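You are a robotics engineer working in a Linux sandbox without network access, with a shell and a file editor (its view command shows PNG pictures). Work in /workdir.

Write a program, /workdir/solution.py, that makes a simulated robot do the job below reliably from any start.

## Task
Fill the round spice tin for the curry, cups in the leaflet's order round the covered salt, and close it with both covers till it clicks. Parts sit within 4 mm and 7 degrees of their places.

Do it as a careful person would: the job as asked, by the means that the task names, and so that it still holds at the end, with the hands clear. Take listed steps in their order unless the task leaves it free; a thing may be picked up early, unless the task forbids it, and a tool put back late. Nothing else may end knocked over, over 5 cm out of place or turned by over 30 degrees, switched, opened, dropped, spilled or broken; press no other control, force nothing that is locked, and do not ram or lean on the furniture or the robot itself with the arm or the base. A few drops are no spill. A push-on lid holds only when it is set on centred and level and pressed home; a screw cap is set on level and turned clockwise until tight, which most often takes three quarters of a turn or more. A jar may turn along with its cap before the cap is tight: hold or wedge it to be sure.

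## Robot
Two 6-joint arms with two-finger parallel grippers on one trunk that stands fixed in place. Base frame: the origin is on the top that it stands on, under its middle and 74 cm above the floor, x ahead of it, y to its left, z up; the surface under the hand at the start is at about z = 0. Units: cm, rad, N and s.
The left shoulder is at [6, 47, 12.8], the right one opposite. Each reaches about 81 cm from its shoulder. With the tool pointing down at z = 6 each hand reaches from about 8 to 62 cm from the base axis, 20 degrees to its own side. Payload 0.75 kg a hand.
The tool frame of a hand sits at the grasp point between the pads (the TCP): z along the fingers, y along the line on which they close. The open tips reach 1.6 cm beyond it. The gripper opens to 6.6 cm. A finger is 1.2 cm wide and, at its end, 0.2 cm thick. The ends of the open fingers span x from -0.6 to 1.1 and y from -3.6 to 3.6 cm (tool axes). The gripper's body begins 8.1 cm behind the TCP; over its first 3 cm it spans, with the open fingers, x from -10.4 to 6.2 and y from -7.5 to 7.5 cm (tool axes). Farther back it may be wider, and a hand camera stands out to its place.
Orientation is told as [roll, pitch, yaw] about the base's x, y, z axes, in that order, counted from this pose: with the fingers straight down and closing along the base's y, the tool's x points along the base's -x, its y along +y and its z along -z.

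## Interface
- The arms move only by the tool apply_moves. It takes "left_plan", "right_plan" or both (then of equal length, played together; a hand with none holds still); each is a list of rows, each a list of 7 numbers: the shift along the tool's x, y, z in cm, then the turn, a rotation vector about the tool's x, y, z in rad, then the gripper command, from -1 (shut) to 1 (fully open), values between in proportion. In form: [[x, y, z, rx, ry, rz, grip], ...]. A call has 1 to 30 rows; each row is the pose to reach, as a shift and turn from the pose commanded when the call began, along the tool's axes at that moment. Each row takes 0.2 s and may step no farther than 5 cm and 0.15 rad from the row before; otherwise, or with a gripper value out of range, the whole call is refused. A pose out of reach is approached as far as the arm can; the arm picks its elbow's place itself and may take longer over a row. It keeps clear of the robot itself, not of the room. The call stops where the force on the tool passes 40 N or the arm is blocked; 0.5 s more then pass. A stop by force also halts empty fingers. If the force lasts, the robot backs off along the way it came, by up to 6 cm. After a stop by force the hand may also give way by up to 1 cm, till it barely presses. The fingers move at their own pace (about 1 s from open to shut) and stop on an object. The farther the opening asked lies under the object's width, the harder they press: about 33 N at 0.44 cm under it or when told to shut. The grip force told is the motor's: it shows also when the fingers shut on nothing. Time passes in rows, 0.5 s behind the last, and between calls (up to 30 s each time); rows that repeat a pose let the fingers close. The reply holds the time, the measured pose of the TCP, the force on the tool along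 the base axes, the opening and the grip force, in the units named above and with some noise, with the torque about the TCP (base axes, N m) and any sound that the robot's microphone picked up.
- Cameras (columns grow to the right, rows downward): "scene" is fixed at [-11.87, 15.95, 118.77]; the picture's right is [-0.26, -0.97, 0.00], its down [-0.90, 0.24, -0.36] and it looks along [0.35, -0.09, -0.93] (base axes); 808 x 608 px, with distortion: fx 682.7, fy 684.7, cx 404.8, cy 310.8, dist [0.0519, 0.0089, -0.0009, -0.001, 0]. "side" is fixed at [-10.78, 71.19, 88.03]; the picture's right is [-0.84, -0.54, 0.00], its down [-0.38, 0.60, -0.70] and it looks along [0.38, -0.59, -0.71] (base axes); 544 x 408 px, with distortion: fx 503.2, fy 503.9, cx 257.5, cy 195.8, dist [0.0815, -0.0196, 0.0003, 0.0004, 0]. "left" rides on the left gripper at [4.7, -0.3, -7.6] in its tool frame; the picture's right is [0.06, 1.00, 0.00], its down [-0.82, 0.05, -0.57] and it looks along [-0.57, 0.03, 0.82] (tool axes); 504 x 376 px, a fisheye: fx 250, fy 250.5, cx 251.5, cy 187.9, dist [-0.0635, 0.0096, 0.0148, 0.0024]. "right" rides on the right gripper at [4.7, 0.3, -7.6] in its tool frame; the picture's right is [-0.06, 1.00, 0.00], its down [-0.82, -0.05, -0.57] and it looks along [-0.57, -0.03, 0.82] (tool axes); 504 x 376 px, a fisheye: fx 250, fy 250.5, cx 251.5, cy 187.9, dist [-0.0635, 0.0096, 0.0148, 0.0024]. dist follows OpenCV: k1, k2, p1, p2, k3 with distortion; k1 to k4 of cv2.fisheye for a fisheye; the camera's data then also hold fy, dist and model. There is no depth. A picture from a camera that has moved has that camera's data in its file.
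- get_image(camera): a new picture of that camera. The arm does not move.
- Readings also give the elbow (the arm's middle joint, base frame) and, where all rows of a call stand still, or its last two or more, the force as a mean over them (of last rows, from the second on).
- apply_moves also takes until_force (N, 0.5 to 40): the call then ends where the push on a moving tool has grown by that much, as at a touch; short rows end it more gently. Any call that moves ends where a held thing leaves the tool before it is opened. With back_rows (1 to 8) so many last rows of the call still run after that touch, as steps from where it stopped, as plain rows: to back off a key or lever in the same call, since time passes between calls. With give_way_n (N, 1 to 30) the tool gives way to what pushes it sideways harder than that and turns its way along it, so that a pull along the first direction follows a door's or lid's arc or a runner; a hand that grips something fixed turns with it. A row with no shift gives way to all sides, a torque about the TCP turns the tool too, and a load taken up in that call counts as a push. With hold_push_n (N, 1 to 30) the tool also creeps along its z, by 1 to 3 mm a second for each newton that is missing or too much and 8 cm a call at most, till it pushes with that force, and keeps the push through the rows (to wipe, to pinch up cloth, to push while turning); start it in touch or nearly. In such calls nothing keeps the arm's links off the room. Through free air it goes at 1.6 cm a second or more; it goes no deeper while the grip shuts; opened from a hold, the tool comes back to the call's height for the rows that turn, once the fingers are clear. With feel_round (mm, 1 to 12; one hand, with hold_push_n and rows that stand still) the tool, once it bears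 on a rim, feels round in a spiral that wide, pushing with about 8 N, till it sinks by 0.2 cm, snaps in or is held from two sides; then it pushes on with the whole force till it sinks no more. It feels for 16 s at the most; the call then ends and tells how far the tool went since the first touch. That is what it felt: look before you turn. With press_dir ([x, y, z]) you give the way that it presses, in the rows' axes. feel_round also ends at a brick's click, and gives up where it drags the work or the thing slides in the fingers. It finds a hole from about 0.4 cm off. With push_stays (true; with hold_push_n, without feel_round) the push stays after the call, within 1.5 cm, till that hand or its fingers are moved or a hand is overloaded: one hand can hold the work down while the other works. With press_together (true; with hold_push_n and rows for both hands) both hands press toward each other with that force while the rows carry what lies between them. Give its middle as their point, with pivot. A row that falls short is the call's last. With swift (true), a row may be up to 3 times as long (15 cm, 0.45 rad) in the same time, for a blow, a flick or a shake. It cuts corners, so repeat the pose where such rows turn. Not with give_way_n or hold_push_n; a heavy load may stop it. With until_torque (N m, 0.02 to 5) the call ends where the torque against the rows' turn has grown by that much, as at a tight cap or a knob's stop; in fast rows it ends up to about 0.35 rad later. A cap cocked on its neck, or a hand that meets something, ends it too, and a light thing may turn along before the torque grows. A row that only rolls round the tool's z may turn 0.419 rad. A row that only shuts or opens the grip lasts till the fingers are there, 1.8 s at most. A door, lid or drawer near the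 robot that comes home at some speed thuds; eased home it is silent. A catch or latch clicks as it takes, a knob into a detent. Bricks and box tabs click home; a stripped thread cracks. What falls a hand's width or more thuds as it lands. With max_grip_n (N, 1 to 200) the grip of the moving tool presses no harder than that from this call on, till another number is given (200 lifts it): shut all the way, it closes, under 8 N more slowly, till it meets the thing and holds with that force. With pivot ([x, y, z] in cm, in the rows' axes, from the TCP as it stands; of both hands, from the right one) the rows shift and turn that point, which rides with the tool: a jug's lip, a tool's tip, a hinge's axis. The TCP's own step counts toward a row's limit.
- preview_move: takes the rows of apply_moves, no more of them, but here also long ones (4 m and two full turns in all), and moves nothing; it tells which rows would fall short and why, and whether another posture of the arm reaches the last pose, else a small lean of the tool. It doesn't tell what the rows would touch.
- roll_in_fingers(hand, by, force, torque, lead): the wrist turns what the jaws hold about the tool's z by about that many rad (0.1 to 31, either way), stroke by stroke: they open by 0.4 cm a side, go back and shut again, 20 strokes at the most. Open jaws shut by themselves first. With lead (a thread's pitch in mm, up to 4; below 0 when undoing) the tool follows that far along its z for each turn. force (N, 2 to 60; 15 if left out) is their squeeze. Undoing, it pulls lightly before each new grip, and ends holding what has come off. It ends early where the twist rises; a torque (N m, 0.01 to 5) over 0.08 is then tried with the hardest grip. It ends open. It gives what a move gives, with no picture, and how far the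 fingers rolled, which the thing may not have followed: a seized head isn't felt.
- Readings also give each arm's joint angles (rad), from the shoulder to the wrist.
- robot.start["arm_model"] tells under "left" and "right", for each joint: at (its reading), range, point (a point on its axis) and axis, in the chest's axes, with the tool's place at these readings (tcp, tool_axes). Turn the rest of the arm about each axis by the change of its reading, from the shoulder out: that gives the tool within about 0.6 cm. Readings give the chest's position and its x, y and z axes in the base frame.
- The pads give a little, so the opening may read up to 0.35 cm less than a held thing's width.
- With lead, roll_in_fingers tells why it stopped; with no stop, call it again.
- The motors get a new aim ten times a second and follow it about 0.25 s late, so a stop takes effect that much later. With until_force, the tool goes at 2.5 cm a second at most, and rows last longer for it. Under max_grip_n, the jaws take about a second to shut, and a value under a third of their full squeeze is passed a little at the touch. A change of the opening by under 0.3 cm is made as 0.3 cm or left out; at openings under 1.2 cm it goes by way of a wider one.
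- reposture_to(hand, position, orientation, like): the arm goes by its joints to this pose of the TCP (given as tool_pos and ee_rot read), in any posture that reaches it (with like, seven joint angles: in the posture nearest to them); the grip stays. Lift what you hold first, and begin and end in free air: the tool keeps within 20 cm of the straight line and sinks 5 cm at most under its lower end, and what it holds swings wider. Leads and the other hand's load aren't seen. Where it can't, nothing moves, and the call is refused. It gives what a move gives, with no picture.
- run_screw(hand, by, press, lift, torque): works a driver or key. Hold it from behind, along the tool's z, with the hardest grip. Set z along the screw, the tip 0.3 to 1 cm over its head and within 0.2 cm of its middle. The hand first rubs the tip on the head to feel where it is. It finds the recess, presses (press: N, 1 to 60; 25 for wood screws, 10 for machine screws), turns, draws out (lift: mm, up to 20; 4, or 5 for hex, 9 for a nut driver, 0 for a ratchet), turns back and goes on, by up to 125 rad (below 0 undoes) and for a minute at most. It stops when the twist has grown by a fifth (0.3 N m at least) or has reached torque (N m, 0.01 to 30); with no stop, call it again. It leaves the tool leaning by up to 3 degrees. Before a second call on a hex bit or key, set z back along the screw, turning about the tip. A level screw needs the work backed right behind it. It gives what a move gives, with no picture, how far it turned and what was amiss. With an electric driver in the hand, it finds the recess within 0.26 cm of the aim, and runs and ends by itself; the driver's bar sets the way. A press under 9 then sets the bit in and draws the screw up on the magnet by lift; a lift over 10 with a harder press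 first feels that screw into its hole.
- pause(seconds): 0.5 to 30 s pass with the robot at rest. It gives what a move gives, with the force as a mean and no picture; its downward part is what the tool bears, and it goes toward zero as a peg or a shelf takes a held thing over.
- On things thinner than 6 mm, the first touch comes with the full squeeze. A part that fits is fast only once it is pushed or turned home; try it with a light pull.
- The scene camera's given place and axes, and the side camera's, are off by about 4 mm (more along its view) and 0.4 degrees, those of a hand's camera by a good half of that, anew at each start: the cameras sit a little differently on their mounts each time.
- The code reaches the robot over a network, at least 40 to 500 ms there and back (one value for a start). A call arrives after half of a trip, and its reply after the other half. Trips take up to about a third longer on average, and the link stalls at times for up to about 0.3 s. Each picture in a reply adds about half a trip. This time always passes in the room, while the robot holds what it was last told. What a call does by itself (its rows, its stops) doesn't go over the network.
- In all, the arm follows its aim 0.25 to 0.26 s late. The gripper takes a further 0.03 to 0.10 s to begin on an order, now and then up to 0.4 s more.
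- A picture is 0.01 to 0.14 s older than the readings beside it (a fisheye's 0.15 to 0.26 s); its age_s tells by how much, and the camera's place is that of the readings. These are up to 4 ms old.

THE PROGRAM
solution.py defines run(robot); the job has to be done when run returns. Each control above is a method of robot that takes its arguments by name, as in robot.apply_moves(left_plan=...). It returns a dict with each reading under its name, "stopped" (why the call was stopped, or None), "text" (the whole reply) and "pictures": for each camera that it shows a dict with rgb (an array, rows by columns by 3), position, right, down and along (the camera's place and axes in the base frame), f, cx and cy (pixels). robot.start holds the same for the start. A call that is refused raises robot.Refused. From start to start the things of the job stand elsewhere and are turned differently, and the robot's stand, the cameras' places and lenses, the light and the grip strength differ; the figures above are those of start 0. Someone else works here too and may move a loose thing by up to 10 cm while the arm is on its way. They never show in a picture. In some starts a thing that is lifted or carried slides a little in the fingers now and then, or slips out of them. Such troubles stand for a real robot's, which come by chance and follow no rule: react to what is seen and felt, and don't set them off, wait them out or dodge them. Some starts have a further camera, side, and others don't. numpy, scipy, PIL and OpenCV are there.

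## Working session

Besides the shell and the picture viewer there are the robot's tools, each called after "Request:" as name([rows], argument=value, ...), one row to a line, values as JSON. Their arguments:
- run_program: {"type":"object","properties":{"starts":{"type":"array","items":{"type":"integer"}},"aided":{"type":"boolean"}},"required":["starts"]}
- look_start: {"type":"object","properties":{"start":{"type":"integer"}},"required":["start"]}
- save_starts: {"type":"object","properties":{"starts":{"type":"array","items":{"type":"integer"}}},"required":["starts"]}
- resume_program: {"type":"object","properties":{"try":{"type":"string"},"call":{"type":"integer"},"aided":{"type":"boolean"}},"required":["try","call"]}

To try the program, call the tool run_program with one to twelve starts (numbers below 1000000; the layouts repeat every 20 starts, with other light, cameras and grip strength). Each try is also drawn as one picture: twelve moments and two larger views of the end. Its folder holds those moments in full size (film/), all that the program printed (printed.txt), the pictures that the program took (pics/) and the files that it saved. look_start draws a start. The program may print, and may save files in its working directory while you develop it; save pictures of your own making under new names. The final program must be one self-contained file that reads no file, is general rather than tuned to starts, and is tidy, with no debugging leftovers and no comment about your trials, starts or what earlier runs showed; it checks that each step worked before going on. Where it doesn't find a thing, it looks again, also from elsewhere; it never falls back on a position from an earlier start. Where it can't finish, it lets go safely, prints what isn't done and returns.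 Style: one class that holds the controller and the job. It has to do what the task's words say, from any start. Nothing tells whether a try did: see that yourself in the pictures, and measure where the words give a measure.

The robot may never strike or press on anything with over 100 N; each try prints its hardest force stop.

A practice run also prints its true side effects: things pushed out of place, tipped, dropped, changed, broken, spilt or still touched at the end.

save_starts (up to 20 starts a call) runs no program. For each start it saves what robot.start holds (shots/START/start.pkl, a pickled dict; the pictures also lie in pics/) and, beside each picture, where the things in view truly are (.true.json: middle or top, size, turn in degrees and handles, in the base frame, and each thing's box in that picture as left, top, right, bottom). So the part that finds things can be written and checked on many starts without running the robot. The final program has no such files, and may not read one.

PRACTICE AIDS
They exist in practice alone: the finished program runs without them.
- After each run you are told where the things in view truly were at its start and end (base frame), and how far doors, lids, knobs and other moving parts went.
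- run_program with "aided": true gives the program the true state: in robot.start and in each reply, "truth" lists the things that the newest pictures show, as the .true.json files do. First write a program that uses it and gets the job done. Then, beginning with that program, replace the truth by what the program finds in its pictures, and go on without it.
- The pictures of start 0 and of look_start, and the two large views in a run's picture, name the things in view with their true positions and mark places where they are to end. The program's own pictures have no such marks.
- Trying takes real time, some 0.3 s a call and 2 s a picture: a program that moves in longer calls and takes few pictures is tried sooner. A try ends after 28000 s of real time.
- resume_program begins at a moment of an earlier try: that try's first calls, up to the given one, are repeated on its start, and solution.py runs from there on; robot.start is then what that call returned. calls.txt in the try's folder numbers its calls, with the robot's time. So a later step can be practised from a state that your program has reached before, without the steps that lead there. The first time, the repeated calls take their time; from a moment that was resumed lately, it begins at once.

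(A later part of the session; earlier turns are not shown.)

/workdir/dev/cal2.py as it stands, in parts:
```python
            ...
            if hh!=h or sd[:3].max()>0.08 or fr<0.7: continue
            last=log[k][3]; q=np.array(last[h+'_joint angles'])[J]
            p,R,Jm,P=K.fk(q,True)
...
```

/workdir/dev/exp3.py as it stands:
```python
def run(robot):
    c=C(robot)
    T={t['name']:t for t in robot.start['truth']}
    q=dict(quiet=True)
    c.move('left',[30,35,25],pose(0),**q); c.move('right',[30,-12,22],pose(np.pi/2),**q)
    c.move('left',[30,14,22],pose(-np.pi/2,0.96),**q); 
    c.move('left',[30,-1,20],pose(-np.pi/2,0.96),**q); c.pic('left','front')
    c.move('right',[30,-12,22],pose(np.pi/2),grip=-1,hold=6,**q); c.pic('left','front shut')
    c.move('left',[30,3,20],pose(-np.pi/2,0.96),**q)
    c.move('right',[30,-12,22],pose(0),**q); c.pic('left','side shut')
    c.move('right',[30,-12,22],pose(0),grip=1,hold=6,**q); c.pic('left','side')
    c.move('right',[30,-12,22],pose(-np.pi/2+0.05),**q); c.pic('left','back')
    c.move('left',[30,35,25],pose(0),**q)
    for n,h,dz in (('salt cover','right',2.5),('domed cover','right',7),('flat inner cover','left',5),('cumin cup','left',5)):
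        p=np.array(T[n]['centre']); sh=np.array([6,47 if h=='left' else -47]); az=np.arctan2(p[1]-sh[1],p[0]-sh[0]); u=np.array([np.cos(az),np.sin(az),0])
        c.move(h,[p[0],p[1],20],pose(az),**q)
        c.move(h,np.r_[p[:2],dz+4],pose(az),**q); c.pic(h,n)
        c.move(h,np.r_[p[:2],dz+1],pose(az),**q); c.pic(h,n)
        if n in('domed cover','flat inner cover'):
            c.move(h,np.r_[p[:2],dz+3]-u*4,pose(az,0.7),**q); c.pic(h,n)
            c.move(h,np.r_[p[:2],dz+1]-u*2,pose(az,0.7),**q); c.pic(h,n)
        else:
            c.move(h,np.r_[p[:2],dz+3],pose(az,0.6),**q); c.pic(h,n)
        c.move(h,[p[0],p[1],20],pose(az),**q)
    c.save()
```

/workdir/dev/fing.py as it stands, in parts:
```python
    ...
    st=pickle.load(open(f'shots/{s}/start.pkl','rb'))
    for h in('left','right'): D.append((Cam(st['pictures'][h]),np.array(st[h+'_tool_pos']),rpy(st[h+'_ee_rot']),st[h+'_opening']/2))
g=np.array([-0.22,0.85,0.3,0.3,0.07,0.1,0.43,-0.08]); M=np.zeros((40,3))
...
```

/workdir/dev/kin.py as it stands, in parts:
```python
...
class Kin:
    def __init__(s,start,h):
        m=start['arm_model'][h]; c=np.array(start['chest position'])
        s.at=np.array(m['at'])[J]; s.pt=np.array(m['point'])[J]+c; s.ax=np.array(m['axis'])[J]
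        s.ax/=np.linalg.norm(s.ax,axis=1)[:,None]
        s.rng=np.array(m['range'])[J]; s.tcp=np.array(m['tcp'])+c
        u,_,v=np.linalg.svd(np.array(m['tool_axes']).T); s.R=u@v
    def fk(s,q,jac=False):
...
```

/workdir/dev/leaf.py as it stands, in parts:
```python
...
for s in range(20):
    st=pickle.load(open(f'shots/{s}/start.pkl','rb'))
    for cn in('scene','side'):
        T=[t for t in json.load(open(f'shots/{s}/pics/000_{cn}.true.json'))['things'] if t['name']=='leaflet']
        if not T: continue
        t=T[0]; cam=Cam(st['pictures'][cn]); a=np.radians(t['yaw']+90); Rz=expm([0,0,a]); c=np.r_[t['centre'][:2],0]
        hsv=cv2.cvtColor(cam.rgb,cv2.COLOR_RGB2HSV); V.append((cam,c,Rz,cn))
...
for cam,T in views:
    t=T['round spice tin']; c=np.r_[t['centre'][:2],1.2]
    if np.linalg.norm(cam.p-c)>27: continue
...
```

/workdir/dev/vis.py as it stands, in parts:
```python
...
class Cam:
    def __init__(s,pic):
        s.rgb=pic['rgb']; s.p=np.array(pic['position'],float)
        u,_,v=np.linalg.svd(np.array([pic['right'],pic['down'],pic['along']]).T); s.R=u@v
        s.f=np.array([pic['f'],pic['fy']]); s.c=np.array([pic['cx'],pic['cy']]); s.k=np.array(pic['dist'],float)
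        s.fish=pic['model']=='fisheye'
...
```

View /workdir/tmp/a.png

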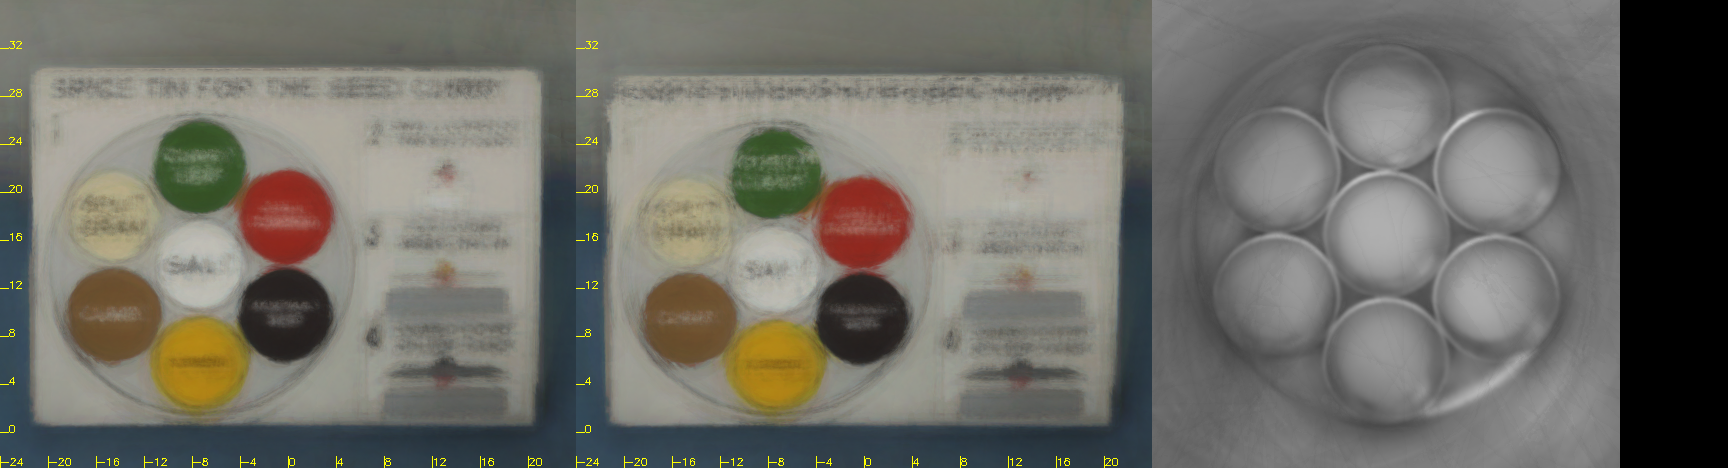

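```bash
cd /workdir
mkdir -p src; cat > src/1_head.py <<'E'
"""Fill the spice tin as its leaflet shows and close it with its covers.

Every part is round, so all measuring is done by fitting known circles to edges in the pictures.
One Kalman filter holds the places of the parts and the errors of the arms and cameras.
Lengths are in cm, angles in rad, and poses are true poses in the base frame unless named "read".
"""
from types import SimpleNamespace as Record

import cv2
import numpy as np
from scipy.ndimage import gaussian_filter1d
from scipy.optimize import least_squares, linear_sum_assignment
from scipy.spatial.transform import Rotation

HANDS = ("left", "right")
UP = np.array([0.0, 0.0, 1.0])
POINTING_DOWN = np.diag([-1.0, 1.0, -1.0])

# The parts. "ring" is the radius and height of the circle that shows best in pictures.
TIN, SALT, SALT_COVER, FLAT_COVER, DOME = "tin", "salt", "salt cover", "flat cover", "domed cover"
CUPS = (SALT, "curry leaf", "chilli powder", "mustard seed", "turmeric", "cumin", "split gram")
CUP = Record(radius=2.8, body=3.4, height=3.4, ring=(2.745, 3.37), edge="ridge", width=5.6)
SHAPES = {name: CUP for name in CUPS}
SHAPES[TIN] = Record(radius=10.2, body=6.6, height=6.6, ring=(10.1, 6.53), edge="ridge")
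SHAPES[SALT_COVER] = Record(radius=2.8, body=0.6, height=1.9, ring=(2.82, 0.55), edge="outline", width=1.3)
SHAPES[FLAT_COVER] = Record(radius=9.8, body=0.4, height=1.7, ring=(9.78, 0.35), edge="outline", width=1.4)
SHAPES[DOME] = Record(radius=10.6, body=2.3, height=4.3, ring=(10.45, 1.1), edge="outline", width=2.6)
SEAT_PITCH, SEAT_RING, TIN_FLOOR = 6.3, (3.05, 1.2), 0.35
LEDGE_RADIUS, LEDGE_TOP = 9.55, 5.4

# The leaflet: a leaning card with a ring of coloured discs, placed by the middle of its lower edge.
LEAFLET = Record(lean=0.548, half_width=21.0, height=26.5, depth=19.5, centre=(7.35, 14.3), pitch=8.18, disc=3.85)

# Colours as log(red, green, blue) relative to the table top.
CUP_COLOURS = {
    SALT: (1.0, 0.6, 0.3), "curry leaf": (-0.6, -0.5, -1.4), "chilli powder": (0.8, -0.9, -1.3),
    "mustard seed": (-0.6, -1.1, -1.3), "turmeric": (1.1, 0.3, -1.6), "cumin": (0.2, -0.6, -1.3),
    "split gram": (0.9, 0.4, -0.2)}
DISC_COLOURS = dict(CUP_COLOURS)

# The hand, in the tool frame.
TIP = np.array([0.33, -0.07, 1.6])
FULLY_OPEN = 6.6
JOINTS = [0, 1, 3, 4, 5, 6]
FRICTION_LAG = np.array([0.003, 0.014, 0.008, 0.003, 0.005, 0.003])


class Trouble(Exception):
    """A step did not work."""


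def wrap(angle):
    return (angle + np.pi) % (2 * np.pi) - np.pi


def turn(vector):
    """Rotation matrix of a rotation vector."""
    return cv2.Rodrigues(np.array(vector, float))[0]


def turn_vector(matrix):
    return Rotation.from_matrix(matrix).as_rotvec()


def level(angle):
    """Level unit vector with this bearing."""
    return np.array([np.cos(angle), np.sin(angle), 0.0])


def bearing(vector):
    return np.arctan2(vector[1], vector[0])


def tool_axes(heading, lean):
    """Tool axes whose camera faces `heading`, with the fingers leaning that way by `lean`."""
    return turn(heading * UP) @ turn([0, -lean, 0]) @ POINTING_DOWN


def circle(radius, height, count):
    angles = np.linspace(0, 2 * np.pi, count, endpoint=False)
    return np.c_[radius * np.cos(angles), radius * np.sin(angles), np.full(count, height)]


def box(xs, ys, zs):
    return np.stack(np.meshgrid(xs, ys, zs, indexing="ij"), -1).reshape(-1, 3).astype(float)


def finger_points(opening, side):
    """Points on the outer face of one finger, which is a wedge."""
    rows = []
    for back in (0, 0.4, 0.8, 1.2, 1.6, 2, 2.5, 3, 3.5, 4, 4.5, 5, 5.5, 6.2, 7, 9):
        half, thick = min(0.5 + 0.3 * back, 2.8), min(0.2 + 0.43 * back, 2.7)
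        rows.append(TIP + box(np.linspace(-half, half, 5), [side * (opening / 2 + thick)], [-back]))
    return np.vstack(rows)


def hand_points(opening):
    """Points on the fingers, the gripper's body, its two camera housings and the wrist."""
    return np.vstack([
        finger_points(opening, -1), finger_points(opening, 1),
        box([-3.4, 0, 3.4], np.linspace(-7.7, 7.7, 9), [-7.7, -13]),
        box([4.3, 6.3], [-1.2, 0, 1.2], [-6.6, -9]),
        box([-6, -7.7, -9.4], [-2.4, 0, 2.4], [-8.1]), box([-11], [-2.4, 0, 2.4], [-10.5, -13]),
        box([-4, 4], [-4, 4], [-20])])


def to_pixels(view, local):
    """Pixels of points that are given in the camera's own axes."""
    k = view.dist
    if view.fisheye:
        off = np.hypot(local[..., 0], local[..., 1]) + 1e-9
        angle = np.arctan2(off, local[..., 2])
        a2 = np.minimum(angle, 1.3) ** 2
        flat = local[..., :2] * (angle * (1 + a2 * (k[0] + a2 * (k[1] + a2 * (k[2] + a2 * k[3])))) / off)[..., None]
    else:
        flat = local[..., :2] / np.maximum(local[..., 2:], 1.0)
        x, y = flat[..., 0], flat[..., 1]
        r2 = x * x + y * y
        gain = 1 + r2 * (k[0] + r2 * (k[1] + r2 * k[4]))
        flat = np.stack([x * gain + 2 * k[2] * x * y + k[3] * (r2 + 2 * x * x),
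                         y * gain + k[2] * (r2 + 2 * y * y) + 2 * k[3] * x * y], -1)
    return np.clip(flat * view.focal + view.centre, -4000, 4000)


def project(view, points):
    return to_pixels(view, (points - view.place) @ view.axes)


def sample(image, pixels, smooth=cv2.INTER_LINEAR):
    """Values of an image at an array of pixels; zero outside it."""
    grid = pixels.reshape(-1, pixels.shape[-2], 2).astype(np.float32)
    return cv2.remap(image, grid, None, smooth).reshape(pixels.shape[:-1] + image.shape[2:])


def outward_normals(pixels, inside, closed=True):
    along = np.roll(pixels, -1, 0) - np.roll(pixels, 1, 0) if closed else np.gradient(pixels, axis=0)
    normals = np.c_[along[:, 1], -along[:, 0]]
    normals /= np.linalg.norm(normals, axis=1, keepdims=True) + 1e-9
    return normals if np.sum((pixels - inside) * normals) > 0 else -normals


def find_edges(view, pixels, normals, reach, kind, on_table=False):
    """Search along the normals for an edge. Returns the edge pixels and which of them are real.

    A "ridge" is a thin bright rim, an "outline" is brighter inside, a "finger" is dark inside.
    With on_table, the table has to show outside the edge and not inside it.
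    """
    step = 0.25 if reach < 6 else 0.5
    margin = int(5 / step)
    offsets = np.arange(-int(reach / step) - margin, int(reach / step) + margin + 1) * step
    lines = pixels[:, None] + normals[:, None] * offsets[:, None]
    sideways = np.c_[-normals[:, 1], normals[:, 0]][:, None]

    def profile(image):
        return sum(sample(image, lines + sideways * k, cv2.INTER_CUBIC) for k in (-1, 0, 1)) / 3

    def shifted(values, by):
        return np.roll(values, -int(by / step), 1)

    values = profile({"ridge": view.white, "outline": view.red, "finger": view.bright}[kind])
    if kind == "ridge":
        strength = -gaussian_filter1d(values, 1 / step, order=2, truncate=5) / step ** 2 / 0.02
    else:
        strength = gaussian_filter1d(values, 0.7 / step, order=1) / step / (0.06 if kind == "finger" else -0.025)
    strength /= gaussian_filter1d(values, 1.5 / step) + 20
    peaks = (strength >= np.roll(strength, 1, 1)) & (strength > np.roll(strength, -1, 1))
    if kind == "finger":
        peaks &= shifted(values, -3) < 0.62 * view.table.max()
    else:
        peaks &= sample(view.clear, lines, cv2.INTER_NEAREST) > 0
    if on_table:
        blue = profile(view.blue)
        peaks &= (shifted(blue, 3) > 0.4) & (shifted(blue, -2) < 0.4)
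    score = np.where(peaks, np.minimum(strength, 4) * (1 - 0.3 * (offsets / reach) ** 2), 0)[:, margin:-margin]
    best, rows = score.argmax(1) + margin, np.arange(len(pixels))
    before, peak, after = (strength[rows, best + k] for k in (-1, 0, 1))
    fine = np.clip(0.5 * (before - after) / (before - 2 * peak + after - 1e-9), -1, 1)
    return pixels + normals * (offsets[best] + step * fine)[:, None], score.max(1) > 0.8


def colour_distance(colours, reference):
    """Distance between log colours in which the hue counts for more than the brightness."""
    difference = colours - np.asarray(reference, np.float32)
    mean = difference.mean(-1, keepdims=True)
    return np.sqrt(((difference - mean) ** 2).sum(-1) + 0.35 * mean[..., 0] ** 2)


E
cat > src/2_model.py <<'E'
class SpiceTinJob:
    """The controller and the job."""

    def __init__(self, robot):
        self.robot = robot
        self.reading = robot.start
        self.fixed_cameras = [name for name in robot.start["pictures"] if name not in HANDS]
        self.state, self.covariance = np.zeros(0), np.zeros((0, 0))
        self.arms = {hand: self.make_arm(hand) for hand in HANDS}
        self.camera_slots = {name: self.add_state([0.5] * 3 + [0.006] * 3) for name in self.fixed_cameras}
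        self.things = {name: Record(name=name, shape=shape, slot=self.add_state([1.0, 1.0]), z=0.0, where=None)
                       for name, shape in SHAPES.items()}
        self.leaflet = None
        self.seat_angle = None
        self.seats = {}

    # ---- Arms and their errors

    def add_state(self, spreads):
        """Add unknowns to the filter and return their indices."""
        first = len(self.state)
        self.state = np.r_[self.state, np.zeros(len(spreads))]
        self.covariance = np.pad(self.covariance, (0, len(spreads)))
        slot = np.arange(first, len(self.state))
        self.covariance[slot, slot] = np.square(spreads)
        return slot

    def make_arm(self, hand):
        start = self.robot.start
        model, chest, picture = start["arm_model"][hand], np.array(start["chest position"]), start["pictures"][hand]
        place, axes = self.read_pose(hand)
        points = np.array(model["point"])[JOINTS] + chest
        arm = Record(
            hand=hand, zero=np.array(model["at"])[JOINTS], limits=np.array(model["range"])[JOINTS], points=points,
            directions=np.array(model["axis"])[JOINTS], shoulder=points[1], tcp=np.array(model["tcp"]) + chest,
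            tool=Rotation.from_matrix(np.array(model["tool_axes"]).T).as_matrix(),
            lens=axes.T @ (picture["position"] - place), lens_axes=axes.T @ self.picture_axes(picture),
            lens_error=np.zeros(3), command=(place, axes), grip=1.0, bias=np.zeros(6), play=np.zeros(6),
            last_seen=None, held=None,
            joint_slot=self.add_state(np.radians([1.3, 1.1, 1.1, 3.0, 2.2, 1.2])),
            base_slot=self.add_state([0.25] * 3), lens_slot=self.add_state([0.08] * 3 + [0.003] * 3),
            local_slot=self.add_state([0.1] * 3 + [0.004] * 3))
        # The joints' errors largely cancel at the fingertips.
        block = np.ix_(arm.joint_slot, arm.joint_slot)
        moves = self.forward(arm, arm.zero)[2][:3]
        self.covariance[block] = np.linalg.inv(np.linalg.inv(self.covariance[block]) + moves.T @ moves / 0.7 ** 2)
        return arm

    def read_pose(self, hand):
        axes = Rotation.from_euler("xyz", self.reading[hand + "_ee_rot"]).as_matrix() @ POINTING_DOWN
        return np.array(self.reading[hand + "_tool_pos"]), axes

    def read_joints(self, arm):
        return np.array(self.reading[arm.hand + "_joint angles"])[JOINTS]

    def opening(self, arm):
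        return self.reading[arm.hand + "_opening"]

    @staticmethod
    def forward(arm, joints):
        """Place, axes and Jacobian of the tool, and the points of the joints."""
        axes, shift, points, directions = np.eye(3), np.zeros(3), [], []
        for point, direction, angle in zip(arm.points, arm.directions, joints - arm.zero):
            points.append(axes @ point + shift)
            directions.append(axes @ direction)
            axes = axes @ turn(direction * angle)
            shift = points[-1] - axes @ point
        place, points, directions = axes @ arm.tcp + shift, np.array(points), np.array(directions)
        return place, axes @ arm.tool, np.vstack([np.cross(directions, place - points).T, directions.T]), points

    def inverse(self, arm, place, axes, joints):
        """Joint angles near `joints` that give this pose, or None."""
        weights = np.array([1, 1, 1, 20, 20, 20])
        for _ in range(40):
            at, at_axes, jacobian, _ = self.forward(arm, joints)
            error = np.r_[place - at, turn_vector(axes @ at_axes.T)] * weights
            if np.abs(error).max() < 2e-3:
                return joints
            jacobian = jacobian * weights[:, None]
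            step = np.linalg.solve(jacobian.T @ jacobian + 0.01 * np.eye(6), jacobian.T @ error)
            joints = joints + step * min(1, 0.3 / np.abs(step).max())
        return None

    def corrected(self, arm, place, axes, joints, state):
        """The true pose that belongs to a read one."""
        read = self.forward(arm, joints)
        true = self.forward(arm, joints + state[arm.joint_slot])
        local = state[arm.local_slot]
        return (place + true[0] - read[0] + state[arm.base_slot] + local[:3],
                turn(local[3:]) @ true[1] @ read[1].T @ axes)

    def tool_pose(self, arm):
        return self.corrected(arm, *self.read_pose(arm.hand), self.read_joints(arm), self.state)

    def joints_for(self, arm, place, axes, near):
        """Joint readings at which the tool truly has this pose, or None."""
        error, local = self.state[arm.joint_slot], self.state[arm.local_slot]
        joints = self.inverse(arm, place - self.state[arm.base_slot] - local[:3], turn(-local[3:]) @ axes,
                              near + error)
        return None if joints is None else joints - error

    # ---- Pictures

    @staticmethod
    def picture_axes(picture):
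        return Rotation.from_matrix(np.array([picture["right"], picture["down"], picture["along"]]).T).as_matrix()

    def take(self, camera):
        return self.make_view(camera, self.robot.get_image(camera=camera)["pictures"][camera])

    def make_view(self, camera, picture):
        """A picture with its camera, and with the features that the finders use."""
        rgb = picture["rgb"].astype(np.float32)
        soft = cv2.GaussianBlur(rgb, (0, 0), 0.7)
        blue = (soft[..., 2] - soft[..., 0]) / (soft[..., 2] + soft[..., 0] + 20)
        table = np.median(soft[blue >= min(0.14, np.percentile(blue, 98))], axis=0)
        view = Record(
            camera=camera, arm=self.arms.get(camera), fisheye=picture["model"] == "fisheye", dist=picture["dist"],
            focal=np.array([picture["f"], picture["fy"]]), centre=np.array([picture["cx"], picture["cy"]]),
            read=(np.array(picture["position"]), self.picture_axes(picture)), table=table,
            red=rgb[..., 0].copy(), white=rgb.min(2), bright=rgb.max(2), colour=np.log((soft + 8) / (table + 8)),
            blue=np.clip(blue / max((table[2] - table[0]) / (table[2] + table[0] + 20), 0.1), 0, 1))
        if view.arm:
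            view.joints = self.read_joints(view.arm)
            self.loosen(view.arm, view.joints)
        view.place, view.axes = self.camera_pose(view, self.state)
        self.mask_robot(view)
        return view

    def loosen(self, arm, joints):
        """Forget an arm's local error as far as it has moved since its last picture."""
        if arm.last_seen is not None:
            keep = 0.97 * np.exp(-np.linalg.norm(joints - arm.last_seen))
            slot = arm.local_slot
            self.state[slot] *= keep
            self.covariance[slot] *= keep
            self.covariance[:, slot] *= keep
            self.covariance[slot, slot] += (1 - keep ** 2) * np.square([0.1] * 3 + [0.004] * 3)
        arm.last_seen = joints

    def camera_pose(self, view, state):
        place, axes = view.read
        arm = view.arm
        if arm is None:
            error = state[self.camera_slots[view.camera]]
            return place + error[:3], turn(error[3:]) @ axes
        axes = axes @ arm.lens_axes.T
        place, axes = self.corrected(arm, place - axes @ arm.lens, axes, view.joints, state)
        error = state[arm.lens_slot]
        return place + axes @ (arm.lens + arm.lens_error + error[:3]), axes @ turn(error[3:]) @ arm.lens_axes

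    def camera_jacobian(self, view, state):
        """How the camera shifts and turns with each unknown."""
        arm = view.arm
        slots = np.r_[arm.joint_slot, arm.base_slot, arm.lens_slot, arm.local_slot] if arm \
            else self.camera_slots[view.camera]
        place, axes = self.camera_pose(view, state)
        jacobian = np.zeros((6, len(state)))
        for index in slots:
            nudged = state.copy()
            nudged[index] += 1e-4
            moved, turned = self.camera_pose(view, nudged)
            jacobian[:, index] = np.r_[moved - place, turn_vector(turned @ axes.T)] / 1e-4
        return jacobian

    def tool_to_camera(self, arm, points):
        """Points of the tool frame in the axes of that hand's camera."""
        return (points - arm.lens - arm.lens_error) @ arm.lens_axes

    @staticmethod
    def mask(view, pixels):
        hull = cv2.convexHull(np.round(pixels).astype(np.int32))
        cv2.fillConvexPoly(view.clear, hull, 0)
        cv2.polylines(view.clear, [hull], True, 0, 5)

    def mask_robot(self, view):
        """Mark the pixels that are inside the picture and not covered by the robot."""
        height, width = view.red.shape
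        view.clear = np.pad(np.ones((height - 10, width - 10), np.uint8), 5)
        if view.arm:
            rows, columns = np.indices((height, width))
            view.clear[np.hypot(columns - view.centre[0], rows - view.centre[1]) > 1.02 * view.focal[0]] = 0
            for side in (-1, 1):
                outer = finger_points(self.opening(view.arm), side)
                inner = np.c_[outer[:, 0], np.full(len(outer), TIP[1] + side * self.opening(view.arm) / 2), outer[:, 2]]
                self.mask(view, to_pixels(view, self.tool_to_camera(view.arm, np.vstack([outer, inner]))))
            return
        cube = box([-1, 1], [-1, 1], [-1, 1])
        for arm in self.arms.values():
            place, axes = self.tool_pose(arm)
            joints = self.forward(arm, self.read_joints(arm))[3]
            self.mask(view, project(view, place + hand_points(self.opening(arm)) @ axes.T))
            for first, second in ((1, 2), (2, 4)):
                self.mask(view, project(view, np.vstack([joints[first] + 3 * cube, joints[second] + 3 * cube])))

    def calibrate_lens(self, view):
        """Find where a hand's camera sits on its mount, from the outline of the open fingers."""
        arm, half = view.arm, self.opening(view.arm) / 2
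        back, across = np.linspace(0.3, 3.6, 12), np.linspace(0.05, 0.6, 8)
        lines = []
        for side in (-1, 1):
            inside = np.array([0.3, side * half, 0.6])
            lines += [(np.c_[-0.143 - 0.304 * back, TIP[1] + side * (half + 0.07 * back), TIP[2] - back], inside),
                      (box(across, [TIP[1] + side * half], [TIP[2]]), inside),
                      (np.c_[0.8 + 0.2 * back, TIP[1] + side * (half + 0.377 + 0.43 * back), TIP[2] - back], inside)]
        points = np.vstack([line for line, _ in lines])

        def pixels_of(tool_points, error):
            return to_pixels(view, (tool_points - arm.lens - error) @ arm.lens_axes)

        def misses(error):
            return np.r_[((pixels_of(points, error) - edges) * normals).sum(1) * found, 1.2 * error]

        error = np.zeros(3)
        for reach in (18, 12, 6, 3, 2):
            normals = np.vstack([outward_normals(pixels_of(line, error), pixels_of(inside, error), closed=False)
                                 for line, inside in lines])
            edges, found = find_edges(view, pixels_of(points, error), normals, reach, "finger")
            error = least_squares(misses, error, loss="cauchy", f_scale=max(0.4, reach / 4)).x
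        if np.mean(found & (np.abs(misses(error)[:-3]) < 1)) < 0.75:
            return False
        arm.lens_error = error
        view.place, view.axes = self.camera_pose(view, self.state)
        self.mask_robot(view)
        return True

    # ---- Measuring the parts

    def place_of(self, thing, state=None):
        """The middle of a part's underside."""
        return np.r_[(self.state if state is None else state)[thing.slot], thing.z]

    def put_in_map(self, thing, place, where, spread):
        self.state[thing.slot], thing.z, thing.where = place[:2], place[2], where
        self.covariance[thing.slot] = 0
        self.covariance[:, thing.slot] = 0
        self.covariance[thing.slot, thing.slot] = spread ** 2

    def standing(self):
        return [thing for thing in self.things.values() if thing.where in ("table", "tin")]

    def in_sight(self, view, points, owner=None):
        """Which points show in the picture, hidden neither by the robot nor by another part."""
        seen = sample(view.clear, project(view, points), cv2.INTER_NEAREST) > 0
        for other in self.standing():
            top, radius = other.z + other.shape.body, other.shape.radius
            if other is owner or top < points[:, 2].max() + 0.1:
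                continue
            start = points[:, :2] - self.state[other.slot]
            ray = (view.place - points)[:, :2] * ((top - points[:, 2]) / (view.place[2] - points[:, 2]))[:, None]
            share = np.clip(-(start * ray).sum(1) / ((ray * ray).sum(1) + 1e-9), 0, 1)
            crosses = np.linalg.norm(start + ray * share[:, None], axis=1) < radius + 0.1
            if other.name == TIN:
                crosses &= np.maximum(np.linalg.norm(start, axis=1), np.linalg.norm(start + ray, axis=1)) > radius - 0.5
            seen &= ~crosses
        return seen

    def fit_map(self, view, things):
        """Fit the filter's unknowns to the rings of these parts in one picture.

        Returns the state, its covariance and, for each part in view, the share of its ring that fits.
        """
        size = len(self.state)
        prior = np.zeros((size + len(things),) * 2)
        prior[:size, :size] = np.linalg.inv(self.covariance)
        prior[size:, size:] = np.eye(len(things)) / 0.3 ** 2
        change, covariance, reaches, shares = np.zeros(len(prior)), self.covariance, {}, {}
        camera = self.camera_jacobian(view, self.state)
        for _ in range(7):
            state = self.state + change[:size]
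            view.place, view.axes = self.camera_pose(view, state)
            rows, misses, weights, scales = [], [], [], []
            for index, thing in enumerate(things):
                count = 120 if thing.shape.radius > 5 else 48
                points = self.place_of(thing, state) + circle(*thing.shape.ring, count)
                pixels, seen = project(view, points), self.in_sight(view, points, thing)
                shares.pop(thing.name, None)
                if seen.sum() < count / 5 or np.ptp(pixels, axis=0).min() < 16:
                    continue
                normals = outward_normals(pixels, pixels.mean(0))[seen]
                points, pixels = points[seen], pixels[seen]
                slope = np.stack([((project(view, points + 0.01 * axis) - pixels) * normals).sum(1) / 0.01
                                  for axis in np.eye(3)], 1)
                row = np.zeros((len(points), len(prior)))
                row[:, :size] = -np.c_[slope, np.cross(points - view.place, slope)] @ camera
                row[:, thing.slot] = slope[:, :2]
                spread = np.sqrt(((row[:, :size] @ covariance) * row[:, :size]).sum(1).max())
                reach = min(max(3 * spread + 1.5, 0.55 * reaches.get(thing.name, 0), 2), 26)
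                if reach > 0.8 * np.ptp(pixels, axis=0).max():
                    continue
                reaches[thing.name] = reach
                edges, found = find_edges(view, pixels, normals, reach, thing.shape.edge, thing.where == "table")
                row[:, size + index] = 1
                miss = ((edges - pixels) * normals).sum(1) - change[size + index]
                shares[thing.name] = np.mean(found & (np.abs(miss) < 1.0))
                noise = 0.4 + 0.02 * np.linalg.norm(slope, axis=1).mean()
                rows.append(row[found])
                misses.append(miss[found] + row[found] @ change)
                weights.append(np.full(found.sum(), 16 / count / noise ** 2))
                scales.append(np.full(found.sum(), max(0.6, reach / 4)))
            if not rows:
                break
            rows, misses, weights, scales = (np.concatenate(part) for part in (rows, misses, weights, scales))
            for attempt in range(5):
                trust = weights / (1 + ((misses - rows @ change) / scales / (1 if attempt else 3)) ** 2)
                information = prior + rows.T @ (rows * trust[:, None])
                change = np.linalg.solve(information, rows.T @ (misses * trust))
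            covariance = np.linalg.inv(information)[:size, :size]
        return self.state + change[:size], (covariance + covariance.T) / 2, shares

    def measure(self, view):
        """Update the filter from a picture. Returns the names seen in their places and those missed there."""
        things, missed = self.standing(), set()
        for thing in things:
            self.covariance[thing.slot, thing.slot] += 0.01 ** 2
        while True:
            state, covariance, shares = self.fit_map(view, things)
            poor = {name for name, share in shares.items() if share < 0.45}
            if not poor:
                break
            worst = min(shares.values())
            missed |= {name for name in poor if shares[name] < worst + 0.15}
            things = [thing for thing in things if thing.name not in missed]
        self.state, self.covariance = state, covariance
        view.place, view.axes = self.camera_pose(view, state)
        return set(shares), missed

    def find_discs(self, view, shape):
        """Places on the table where a round thing of this shape shows against the blue top."""
        cell = 0.2 if shape.radius < 5 else 0.4
        xs, ys = np.arange(-22, 84, cell), np.arange(-84, 84, cell)
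        pixels = project(view, box(xs, ys, [shape.ring[1]])).reshape(len(xs), len(ys), 2)
        clear = sample(view.clear, pixels, cv2.INTER_NEAREST).astype(np.float32)
        table = np.clip(sample(view.blue, pixels) * 2.5 - 0.5, 0, 1) * clear
        span = int((shape.radius + 2) / cell)
        distance = cell * np.hypot(*np.mgrid[-span:span + 1, -span:span + 1]) - shape.radius
        gap = 0.25 if shape.radius < 5 else 0.5

        def table_share(low, high):
            kernel = ((distance > low) & (distance < high)).astype(np.float32)
            kernel /= kernel.sum()
            shown = cv2.filter2D(clear, -1, kernel)
            return cv2.filter2D(table, -1, kernel) / np.maximum(shown, 0.01), shown

        (outside, shown), (edge, _) = table_share(gap, 3 * gap), table_share(-3 * gap, -gap / 2)
        inside, shown_inside = table_share(-shape.radius, -gap)
        score = (outside - edge - inside) * (np.minimum(shown, shown_inside) > 0.6)
        peaks = np.argwhere((score > 0.6) & (score == cv2.dilate(score, np.ones((span, span), np.uint8))))
        return [(float(score[i, j]), np.array([xs[i], ys[j], 0.0])) for i, j in peaks]

    @staticmethod
    def colours_on(view, centre, radii):
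        """Colours that show on some level circles round a point."""
        pixels = project(view, centre + np.vstack([circle(radius, 0, 24) for radius in radii]))
        return sample(view.colour, pixels)[sample(view.clear, pixels, cv2.INTER_NEAREST) > 0]

    def identify(self, view, place, name):
        """Whether the round thing at this place has the colours of that part."""
        shape = SHAPES[name]
        body = self.colours_on(view, place + 0.85 * shape.body * UP, np.array([0.45, 0.55, 0.65]) * shape.radius)
        if len(body) < 30:
            return False
        body = np.median(body, axis=0)
        steel = colour_distance(body - body.mean(), np.array(STEEL_HUE)) < 0.2 and body.mean() > -0.45
        if name == TIN:
            return steel
        if shape is CUP:
            middle = self.colours_on(view, place + 2.8 * UP, [0.3, 0.6, 0.9, 1.2]).mean(1)
            nearest = min(CUP_COLOURS, key=lambda spice: colour_distance(body, CUP_COLOURS[spice]))
            knob = len(middle) > 20 and body.mean() > -0.3 and np.percentile(middle, 8) < body.mean() - 0.75
            return nearest == name and colour_distance(body, CUP_COLOURS[name]) < 0.55 and not knob
        knob = self.colours_on(view, place + (shape.height - 0.4) * UP, [0.1 * shape.width, 0.25 * shape.width])
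        if len(knob) < 24:
            return False
        knob = np.median(knob, axis=0) - body
        return steel and (knob[0] - knob[2] > 0.45 if name == FLAT_COVER else knob.mean() < -0.5)

    def discover(self, view, names):
        """Look for these parts anywhere on the table in one picture, and map those that are found."""
        discs, found = {}, []
        for name in sorted(names, key=lambda name: name == TIN):
            thing, shape = self.things[name], SHAPES[name]
            if shape.ring not in discs:
                discs[shape.ring] = sorted(self.find_discs(view, shape), key=lambda disc: -disc[0])
            for _, place in discs[shape.ring]:
                free = all(np.linalg.norm(place - self.place_of(other)) > max(shape.radius, other.shape.radius)
                           for other in self.standing() if other.where == "table" and other.name not in names
                           or other.name in found)
                if free and self.identify(view, place, name):
                    self.put_in_map(thing, place, "table", 0.8)
                    found.append(name)
                    break
        if found:
            seen, _ = self.measure(view)
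            for name in set(found) - seen:
                self.things[name].where = None
            found = [name for name in found if name in seen]
        return found

    def read_leaflet(self, view):
        """Find the leaflet and read the spices clockwise from its top. Returns whether that worked."""
        names = list(DISC_COLOURS)
        distances = np.stack([colour_distance(view.colour, DISC_COLOURS[name]) for name in names], -1)
        likeness = np.exp(-(distances / 0.4) ** 2) * view.clear[..., None]
        slope = np.array([np.sin(LEAFLET.lean), 0, np.cos(LEAFLET.lean)])
        face = np.array([slope, [0, -1, 0], [0, 0, 0]])
        discs = np.vstack([np.zeros(3), circle(LEAFLET.pitch, 0, 6)]) + [LEAFLET.centre[1], -LEAFLET.centre[0], 0]
        spots = (discs[:, None] + circle(0.85 * LEAFLET.disc, 0, 8)) @ face

        def match(poses):
            cos, sin = np.cos(poses[:, 2, None, None]), np.sin(poses[:, 2, None, None])
            points = np.stack(np.broadcast_arrays(poses[:, 0, None, None] + cos * spots[..., 0] - sin * spots[..., 1],
                                                  poses[:, 1, None, None] + sin * spots[..., 0] + cos * spots[..., 1],
                                                  spots[..., 2]), -1)
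            pixels = project(view, points).reshape(len(poses), -1, 2)
            return np.stack([sample(likeness[..., k].copy(), pixels).reshape(len(poses), 7, -1).mean(2)
                             for k in range(len(names))], -1)

        def best_of(poses):
            return poses[match(poses).max(1).sum(1).argmax()]

        pose = best_of(np.array([best_of(box(np.arange(35, 85, 1.5), np.arange(-40, 40, 1.5), [yaw]))
                                 for yaw in np.arange(-0.6, 0.61, 0.15)]))
        for step in (0.6, 0.25):
            pose = best_of(pose + step * box(range(-3, 4), range(-3, 4), 0.08 * np.arange(-3, 4)))
        table = match(pose[None])[0]
        slots, spices = linear_sum_assignment(-table)
        if names[spices[0]] != SALT or table[slots, spices].min() < 0.3:
            return False
        self.leaflet = Record(place=np.r_[pose[:2], 0], yaw=pose[2], order=[names[k] for k in spices[1:]])
        return True

    def seat_pattern(self, view):
        """How well the rims of the six outer seats show for each turn of the tin over 60 degrees."""
        angles = np.radians(np.arange(0, 360, 0.5))
        rim = circle(*SEAT_RING, 48)
        around = np.stack([np.cos(angles), np.sin(angles), np.zeros(len(angles))], -1)
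        points = (self.place_of(self.things[TIN]) + SEAT_PITCH * around[:, None] + rim).reshape(-1, 3)
        seen = self.in_sight(view, points).reshape(len(angles), -1)
        shade = np.log(view.white + 20)
        ridges = np.clip(cv2.GaussianBlur(shade, (0, 0), 0.9) - cv2.GaussianBlur(shade, (0, 0), 3), -0.06, 0.06)
        values = sample(ridges, project(view, points).reshape(len(angles), -1, 2)) * seen
        return values.reshape(6, 120, -1).sum((0, 2)) / (seen.reshape(6, 120, -1).sum((0, 2)) + 20)

E
sed -i 's/^DISC_COLOURS = dict(CUP_COLOURS)/DISC_COLOURS = dict(CUP_COLOURS)\nSTEEL_HUE = (0.45, -0.02, -0.43)/' src/1_head.py
cat > dev/col.py <<'E'
import pickle,json,sys
exec(open('src/1_head.py').read()+open('src/2_model.py').read())
np.set_printoptions(precision=2,suppress=True,linewidth=170)
NM={'round spice tin':TIN,'flat inner cover':FLAT_COVER}
nm=lambda n:NM.get(n,n.replace(' cup',''))
from collections import defaultdict
A=defaultdict(list)
for s in range(20):
    st=pickle.load(open(f'shots/{s}/start.pkl','rb')); job=SpiceTinJob(Record(start=st))
    for cn in('scene','side','left','right'):
        v=job.make_view(cn,st['pictures'][cn]); T={nm(t['name']):t for t in json.load(open(f'shots/{s}/pics/000_{cn}.true.json'))['things']}
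        cache={}
        for n,t in T.items():
            if n=='leaflet':
                if v.arm: continue
                a=np.radians(t['yaw']+90); c=np.r_[t['centre'][:2],0]-9.9*level(a); sl=np.array([np.sin(.548),0,np.cos(.548)]); face=np.array([sl,[0,-1,0],[0,0,0]])
                discs=np.vstack([np.zeros(3),circle(8.18,0,6)])+[14.3,-7.35,0]; P=((discs[:,None]+circle(3.0,0,24))@face)@turn(a*UP).T+c
                for k,nn in enumerate(CUPS):
                    px=project(v,P[k])
                    if sample(v.clear,px,cv2.INTER_NEAREST).mean()>.9: A['L '+nn].append(np.median(sample(v.colour,px),0))
                continue
            sh=SHAPES[n]
            if sh.ring not in cache: cache[sh.ring]=job.find_discs(v,sh)
            d=[(sc,p) for sc,p in cache[sh.ring] if np.linalg.norm(p[:2]-t['centre'][:2])<3]
            if not d: continue
            p=d[0][1]; body=np.median(job.colours_on(v,p+.85*sh.body*UP,np.array([.45,.55,.65])*sh.radius),0)
            A[n].append(np.r_[body,d[0][0]])
            if 'cover' in n: A['K '+n].append(np.median(job.colours_on(v,p+(sh.height-.4)*UP,[.1*sh.width,.25*sh.width]),0)-body)
            if n in(SALT,SALT_COVER,'split gram'): A['M '+n].append([np.percentile(job.colours_on(v,p+2.8*UP,[.3,.6,.9,1.2]).mean(1),8)-body.mean()]*3)
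for n in sorted(A):
    a=np.array(A[n]); a=a[~np.isnan(a).any(1)]; m=np.median(a,0); c=a[:,:3]; hue=c-c.mean(1,keepdims=True)
    print(f'{n:16s}{len(a):3d}',m,'hue',np.median(hue,0),'dist max',np.sort(colour_distance(c,m[:3]))[-2:],'bright',c.mean(1).min().round(2),c.mean(1).max().round(2))
E
time python3 dev/col.py 2>&1 | grep -v Warn
```

```text
  return _methods._mean(a, axis=axis, dtype=dtype,
  ret = um.true_divide(
K domed cover    25 [-1.14 -1.13 -1.06] hue [-0.03 -0.01  0.04] dist max [0.06 0.07] bright -1.16 -0.99
K flat cover     27 [ 0.02 -0.19 -0.94] hue [ 0.39  0.18 -0.58] dist max [0.22 0.29] bright -0.47 -0.11
K salt cover     40 [-0.86 -0.85 -0.8 ] hue [-0.03 -0.01  0.04] dist max [0.19 0.23] bright -1.12 -0.47
L chilli powder  32 [ 0.82 -0.54 -0.94] hue [ 1.03 -0.32 -0.72] dist max [0.53 0.74] bright -0.3 0.34
L cumin          28 [ 0.54 -0.   -0.63] hue [ 0.57  0.03 -0.6 ] dist max [0.33 0.33] bright -0.14 0.31
L curry leaf     36 [-0.04  0.03 -0.72] hue [ 0.21  0.25 -0.47] dist max [0.37 0.38] bright -0.38 0.29
L mustard seed   28 [-0.33 -0.72 -0.92] hue [ 0.32 -0.05 -0.27] dist max [0.26 0.37] bright -0.9 -0.1
L salt           32 [1.05 0.78 0.57] hue [ 0.25 -0.02 -0.23] dist max [0.09 0.11] bright 0.62 0.9
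L split gram     34 [0.99 0.67 0.31] hue [ 0.34  0.02 -0.36] dist max [0.1  0.18] bright 0.36 0.77
L turmeric       23 [ 1.    0.5  -1.15] hue [ 0.88  0.37 -1.24] dist max [0.41 0.49] bright 0.0 0.31
M salt           41 [0.04 0.04 0.04] hue [0. 0. 0.] dist max [0.03 0.05] bright -0.04 0.07
M salt cover     40 [-0.82 -0.82 -0.82] hue [0. 0. 0.] dist max [0.31 0.39] bright -1.21 -0.15
M split gram     38 [-0. -0. -0.] hue [0. 0. 0.] dist max [0.04 0.05] bright -0.08 0.03
chilli powder    39 [ 0.57 -0.82 -1.23  0.94] hue [ 1.06 -0.32 -0.74] dist max [0.13 0.13] bright -0.71 -0.36
cumin            38 [-0.02 -0.53 -1.07  0.98] hue [ 0.53  0.01 -0.54] dist max [0.16 0.19] bright -0.86 -0.37
curry leaf       51 [-0.55 -0.54 -1.2   0.96] hue [ 0.21  0.23 -0.44] dist max [0.12 0.16] bright -1.03 -0.62
domed cover      25 [ 0.54  0.28 -0.    0.98] hue [ 0.27  0.01 -0.28] dist max [0.06 0.08] bright 0.14 0.38
flat cover       28 [0.56 0.29 0.01 1.  ] hue [ 0.27  0.   -0.28] dist max [0.1  0.13] bright 0.22 0.5
mustard seed     40 [-0.75 -1.13 -1.36  0.94] hue [ 0.33 -0.05 -0.28] dist max [0.25 0.25] bright -1.5 -0.92
salt             41 [0.8  0.53 0.31 0.97] hue [ 0.25 -0.02 -0.24] dist max [0.2  0.27] bright 0.1 0.66
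salt cover       40 [ 0.44  0.17 -0.11  0.98] hue [ 0.27  0.   -0.27] dist max [0.38 0.6 ] bright -0.07 1.18
split gram       38 [ 0.66  0.33 -0.12  0.94] hue [ 0.38  0.04 -0.41] dist max [0.3  0.32] bright -0.25 0.42
tin              38 [ 0.37  0.1  -0.18  0.97] hue [ 0.28  0.01 -0.29] dist max [0.1 0.1] bright -0.06 0.26
turmeric         42 [ 0.86  0.26 -1.52  0.87] hue [ 0.98  0.39 -1.38] dist max [0.17 0.19] bright -0.34 0.05
real	0m43.084s
user	1m2.045s
sys	0m1.912s
```

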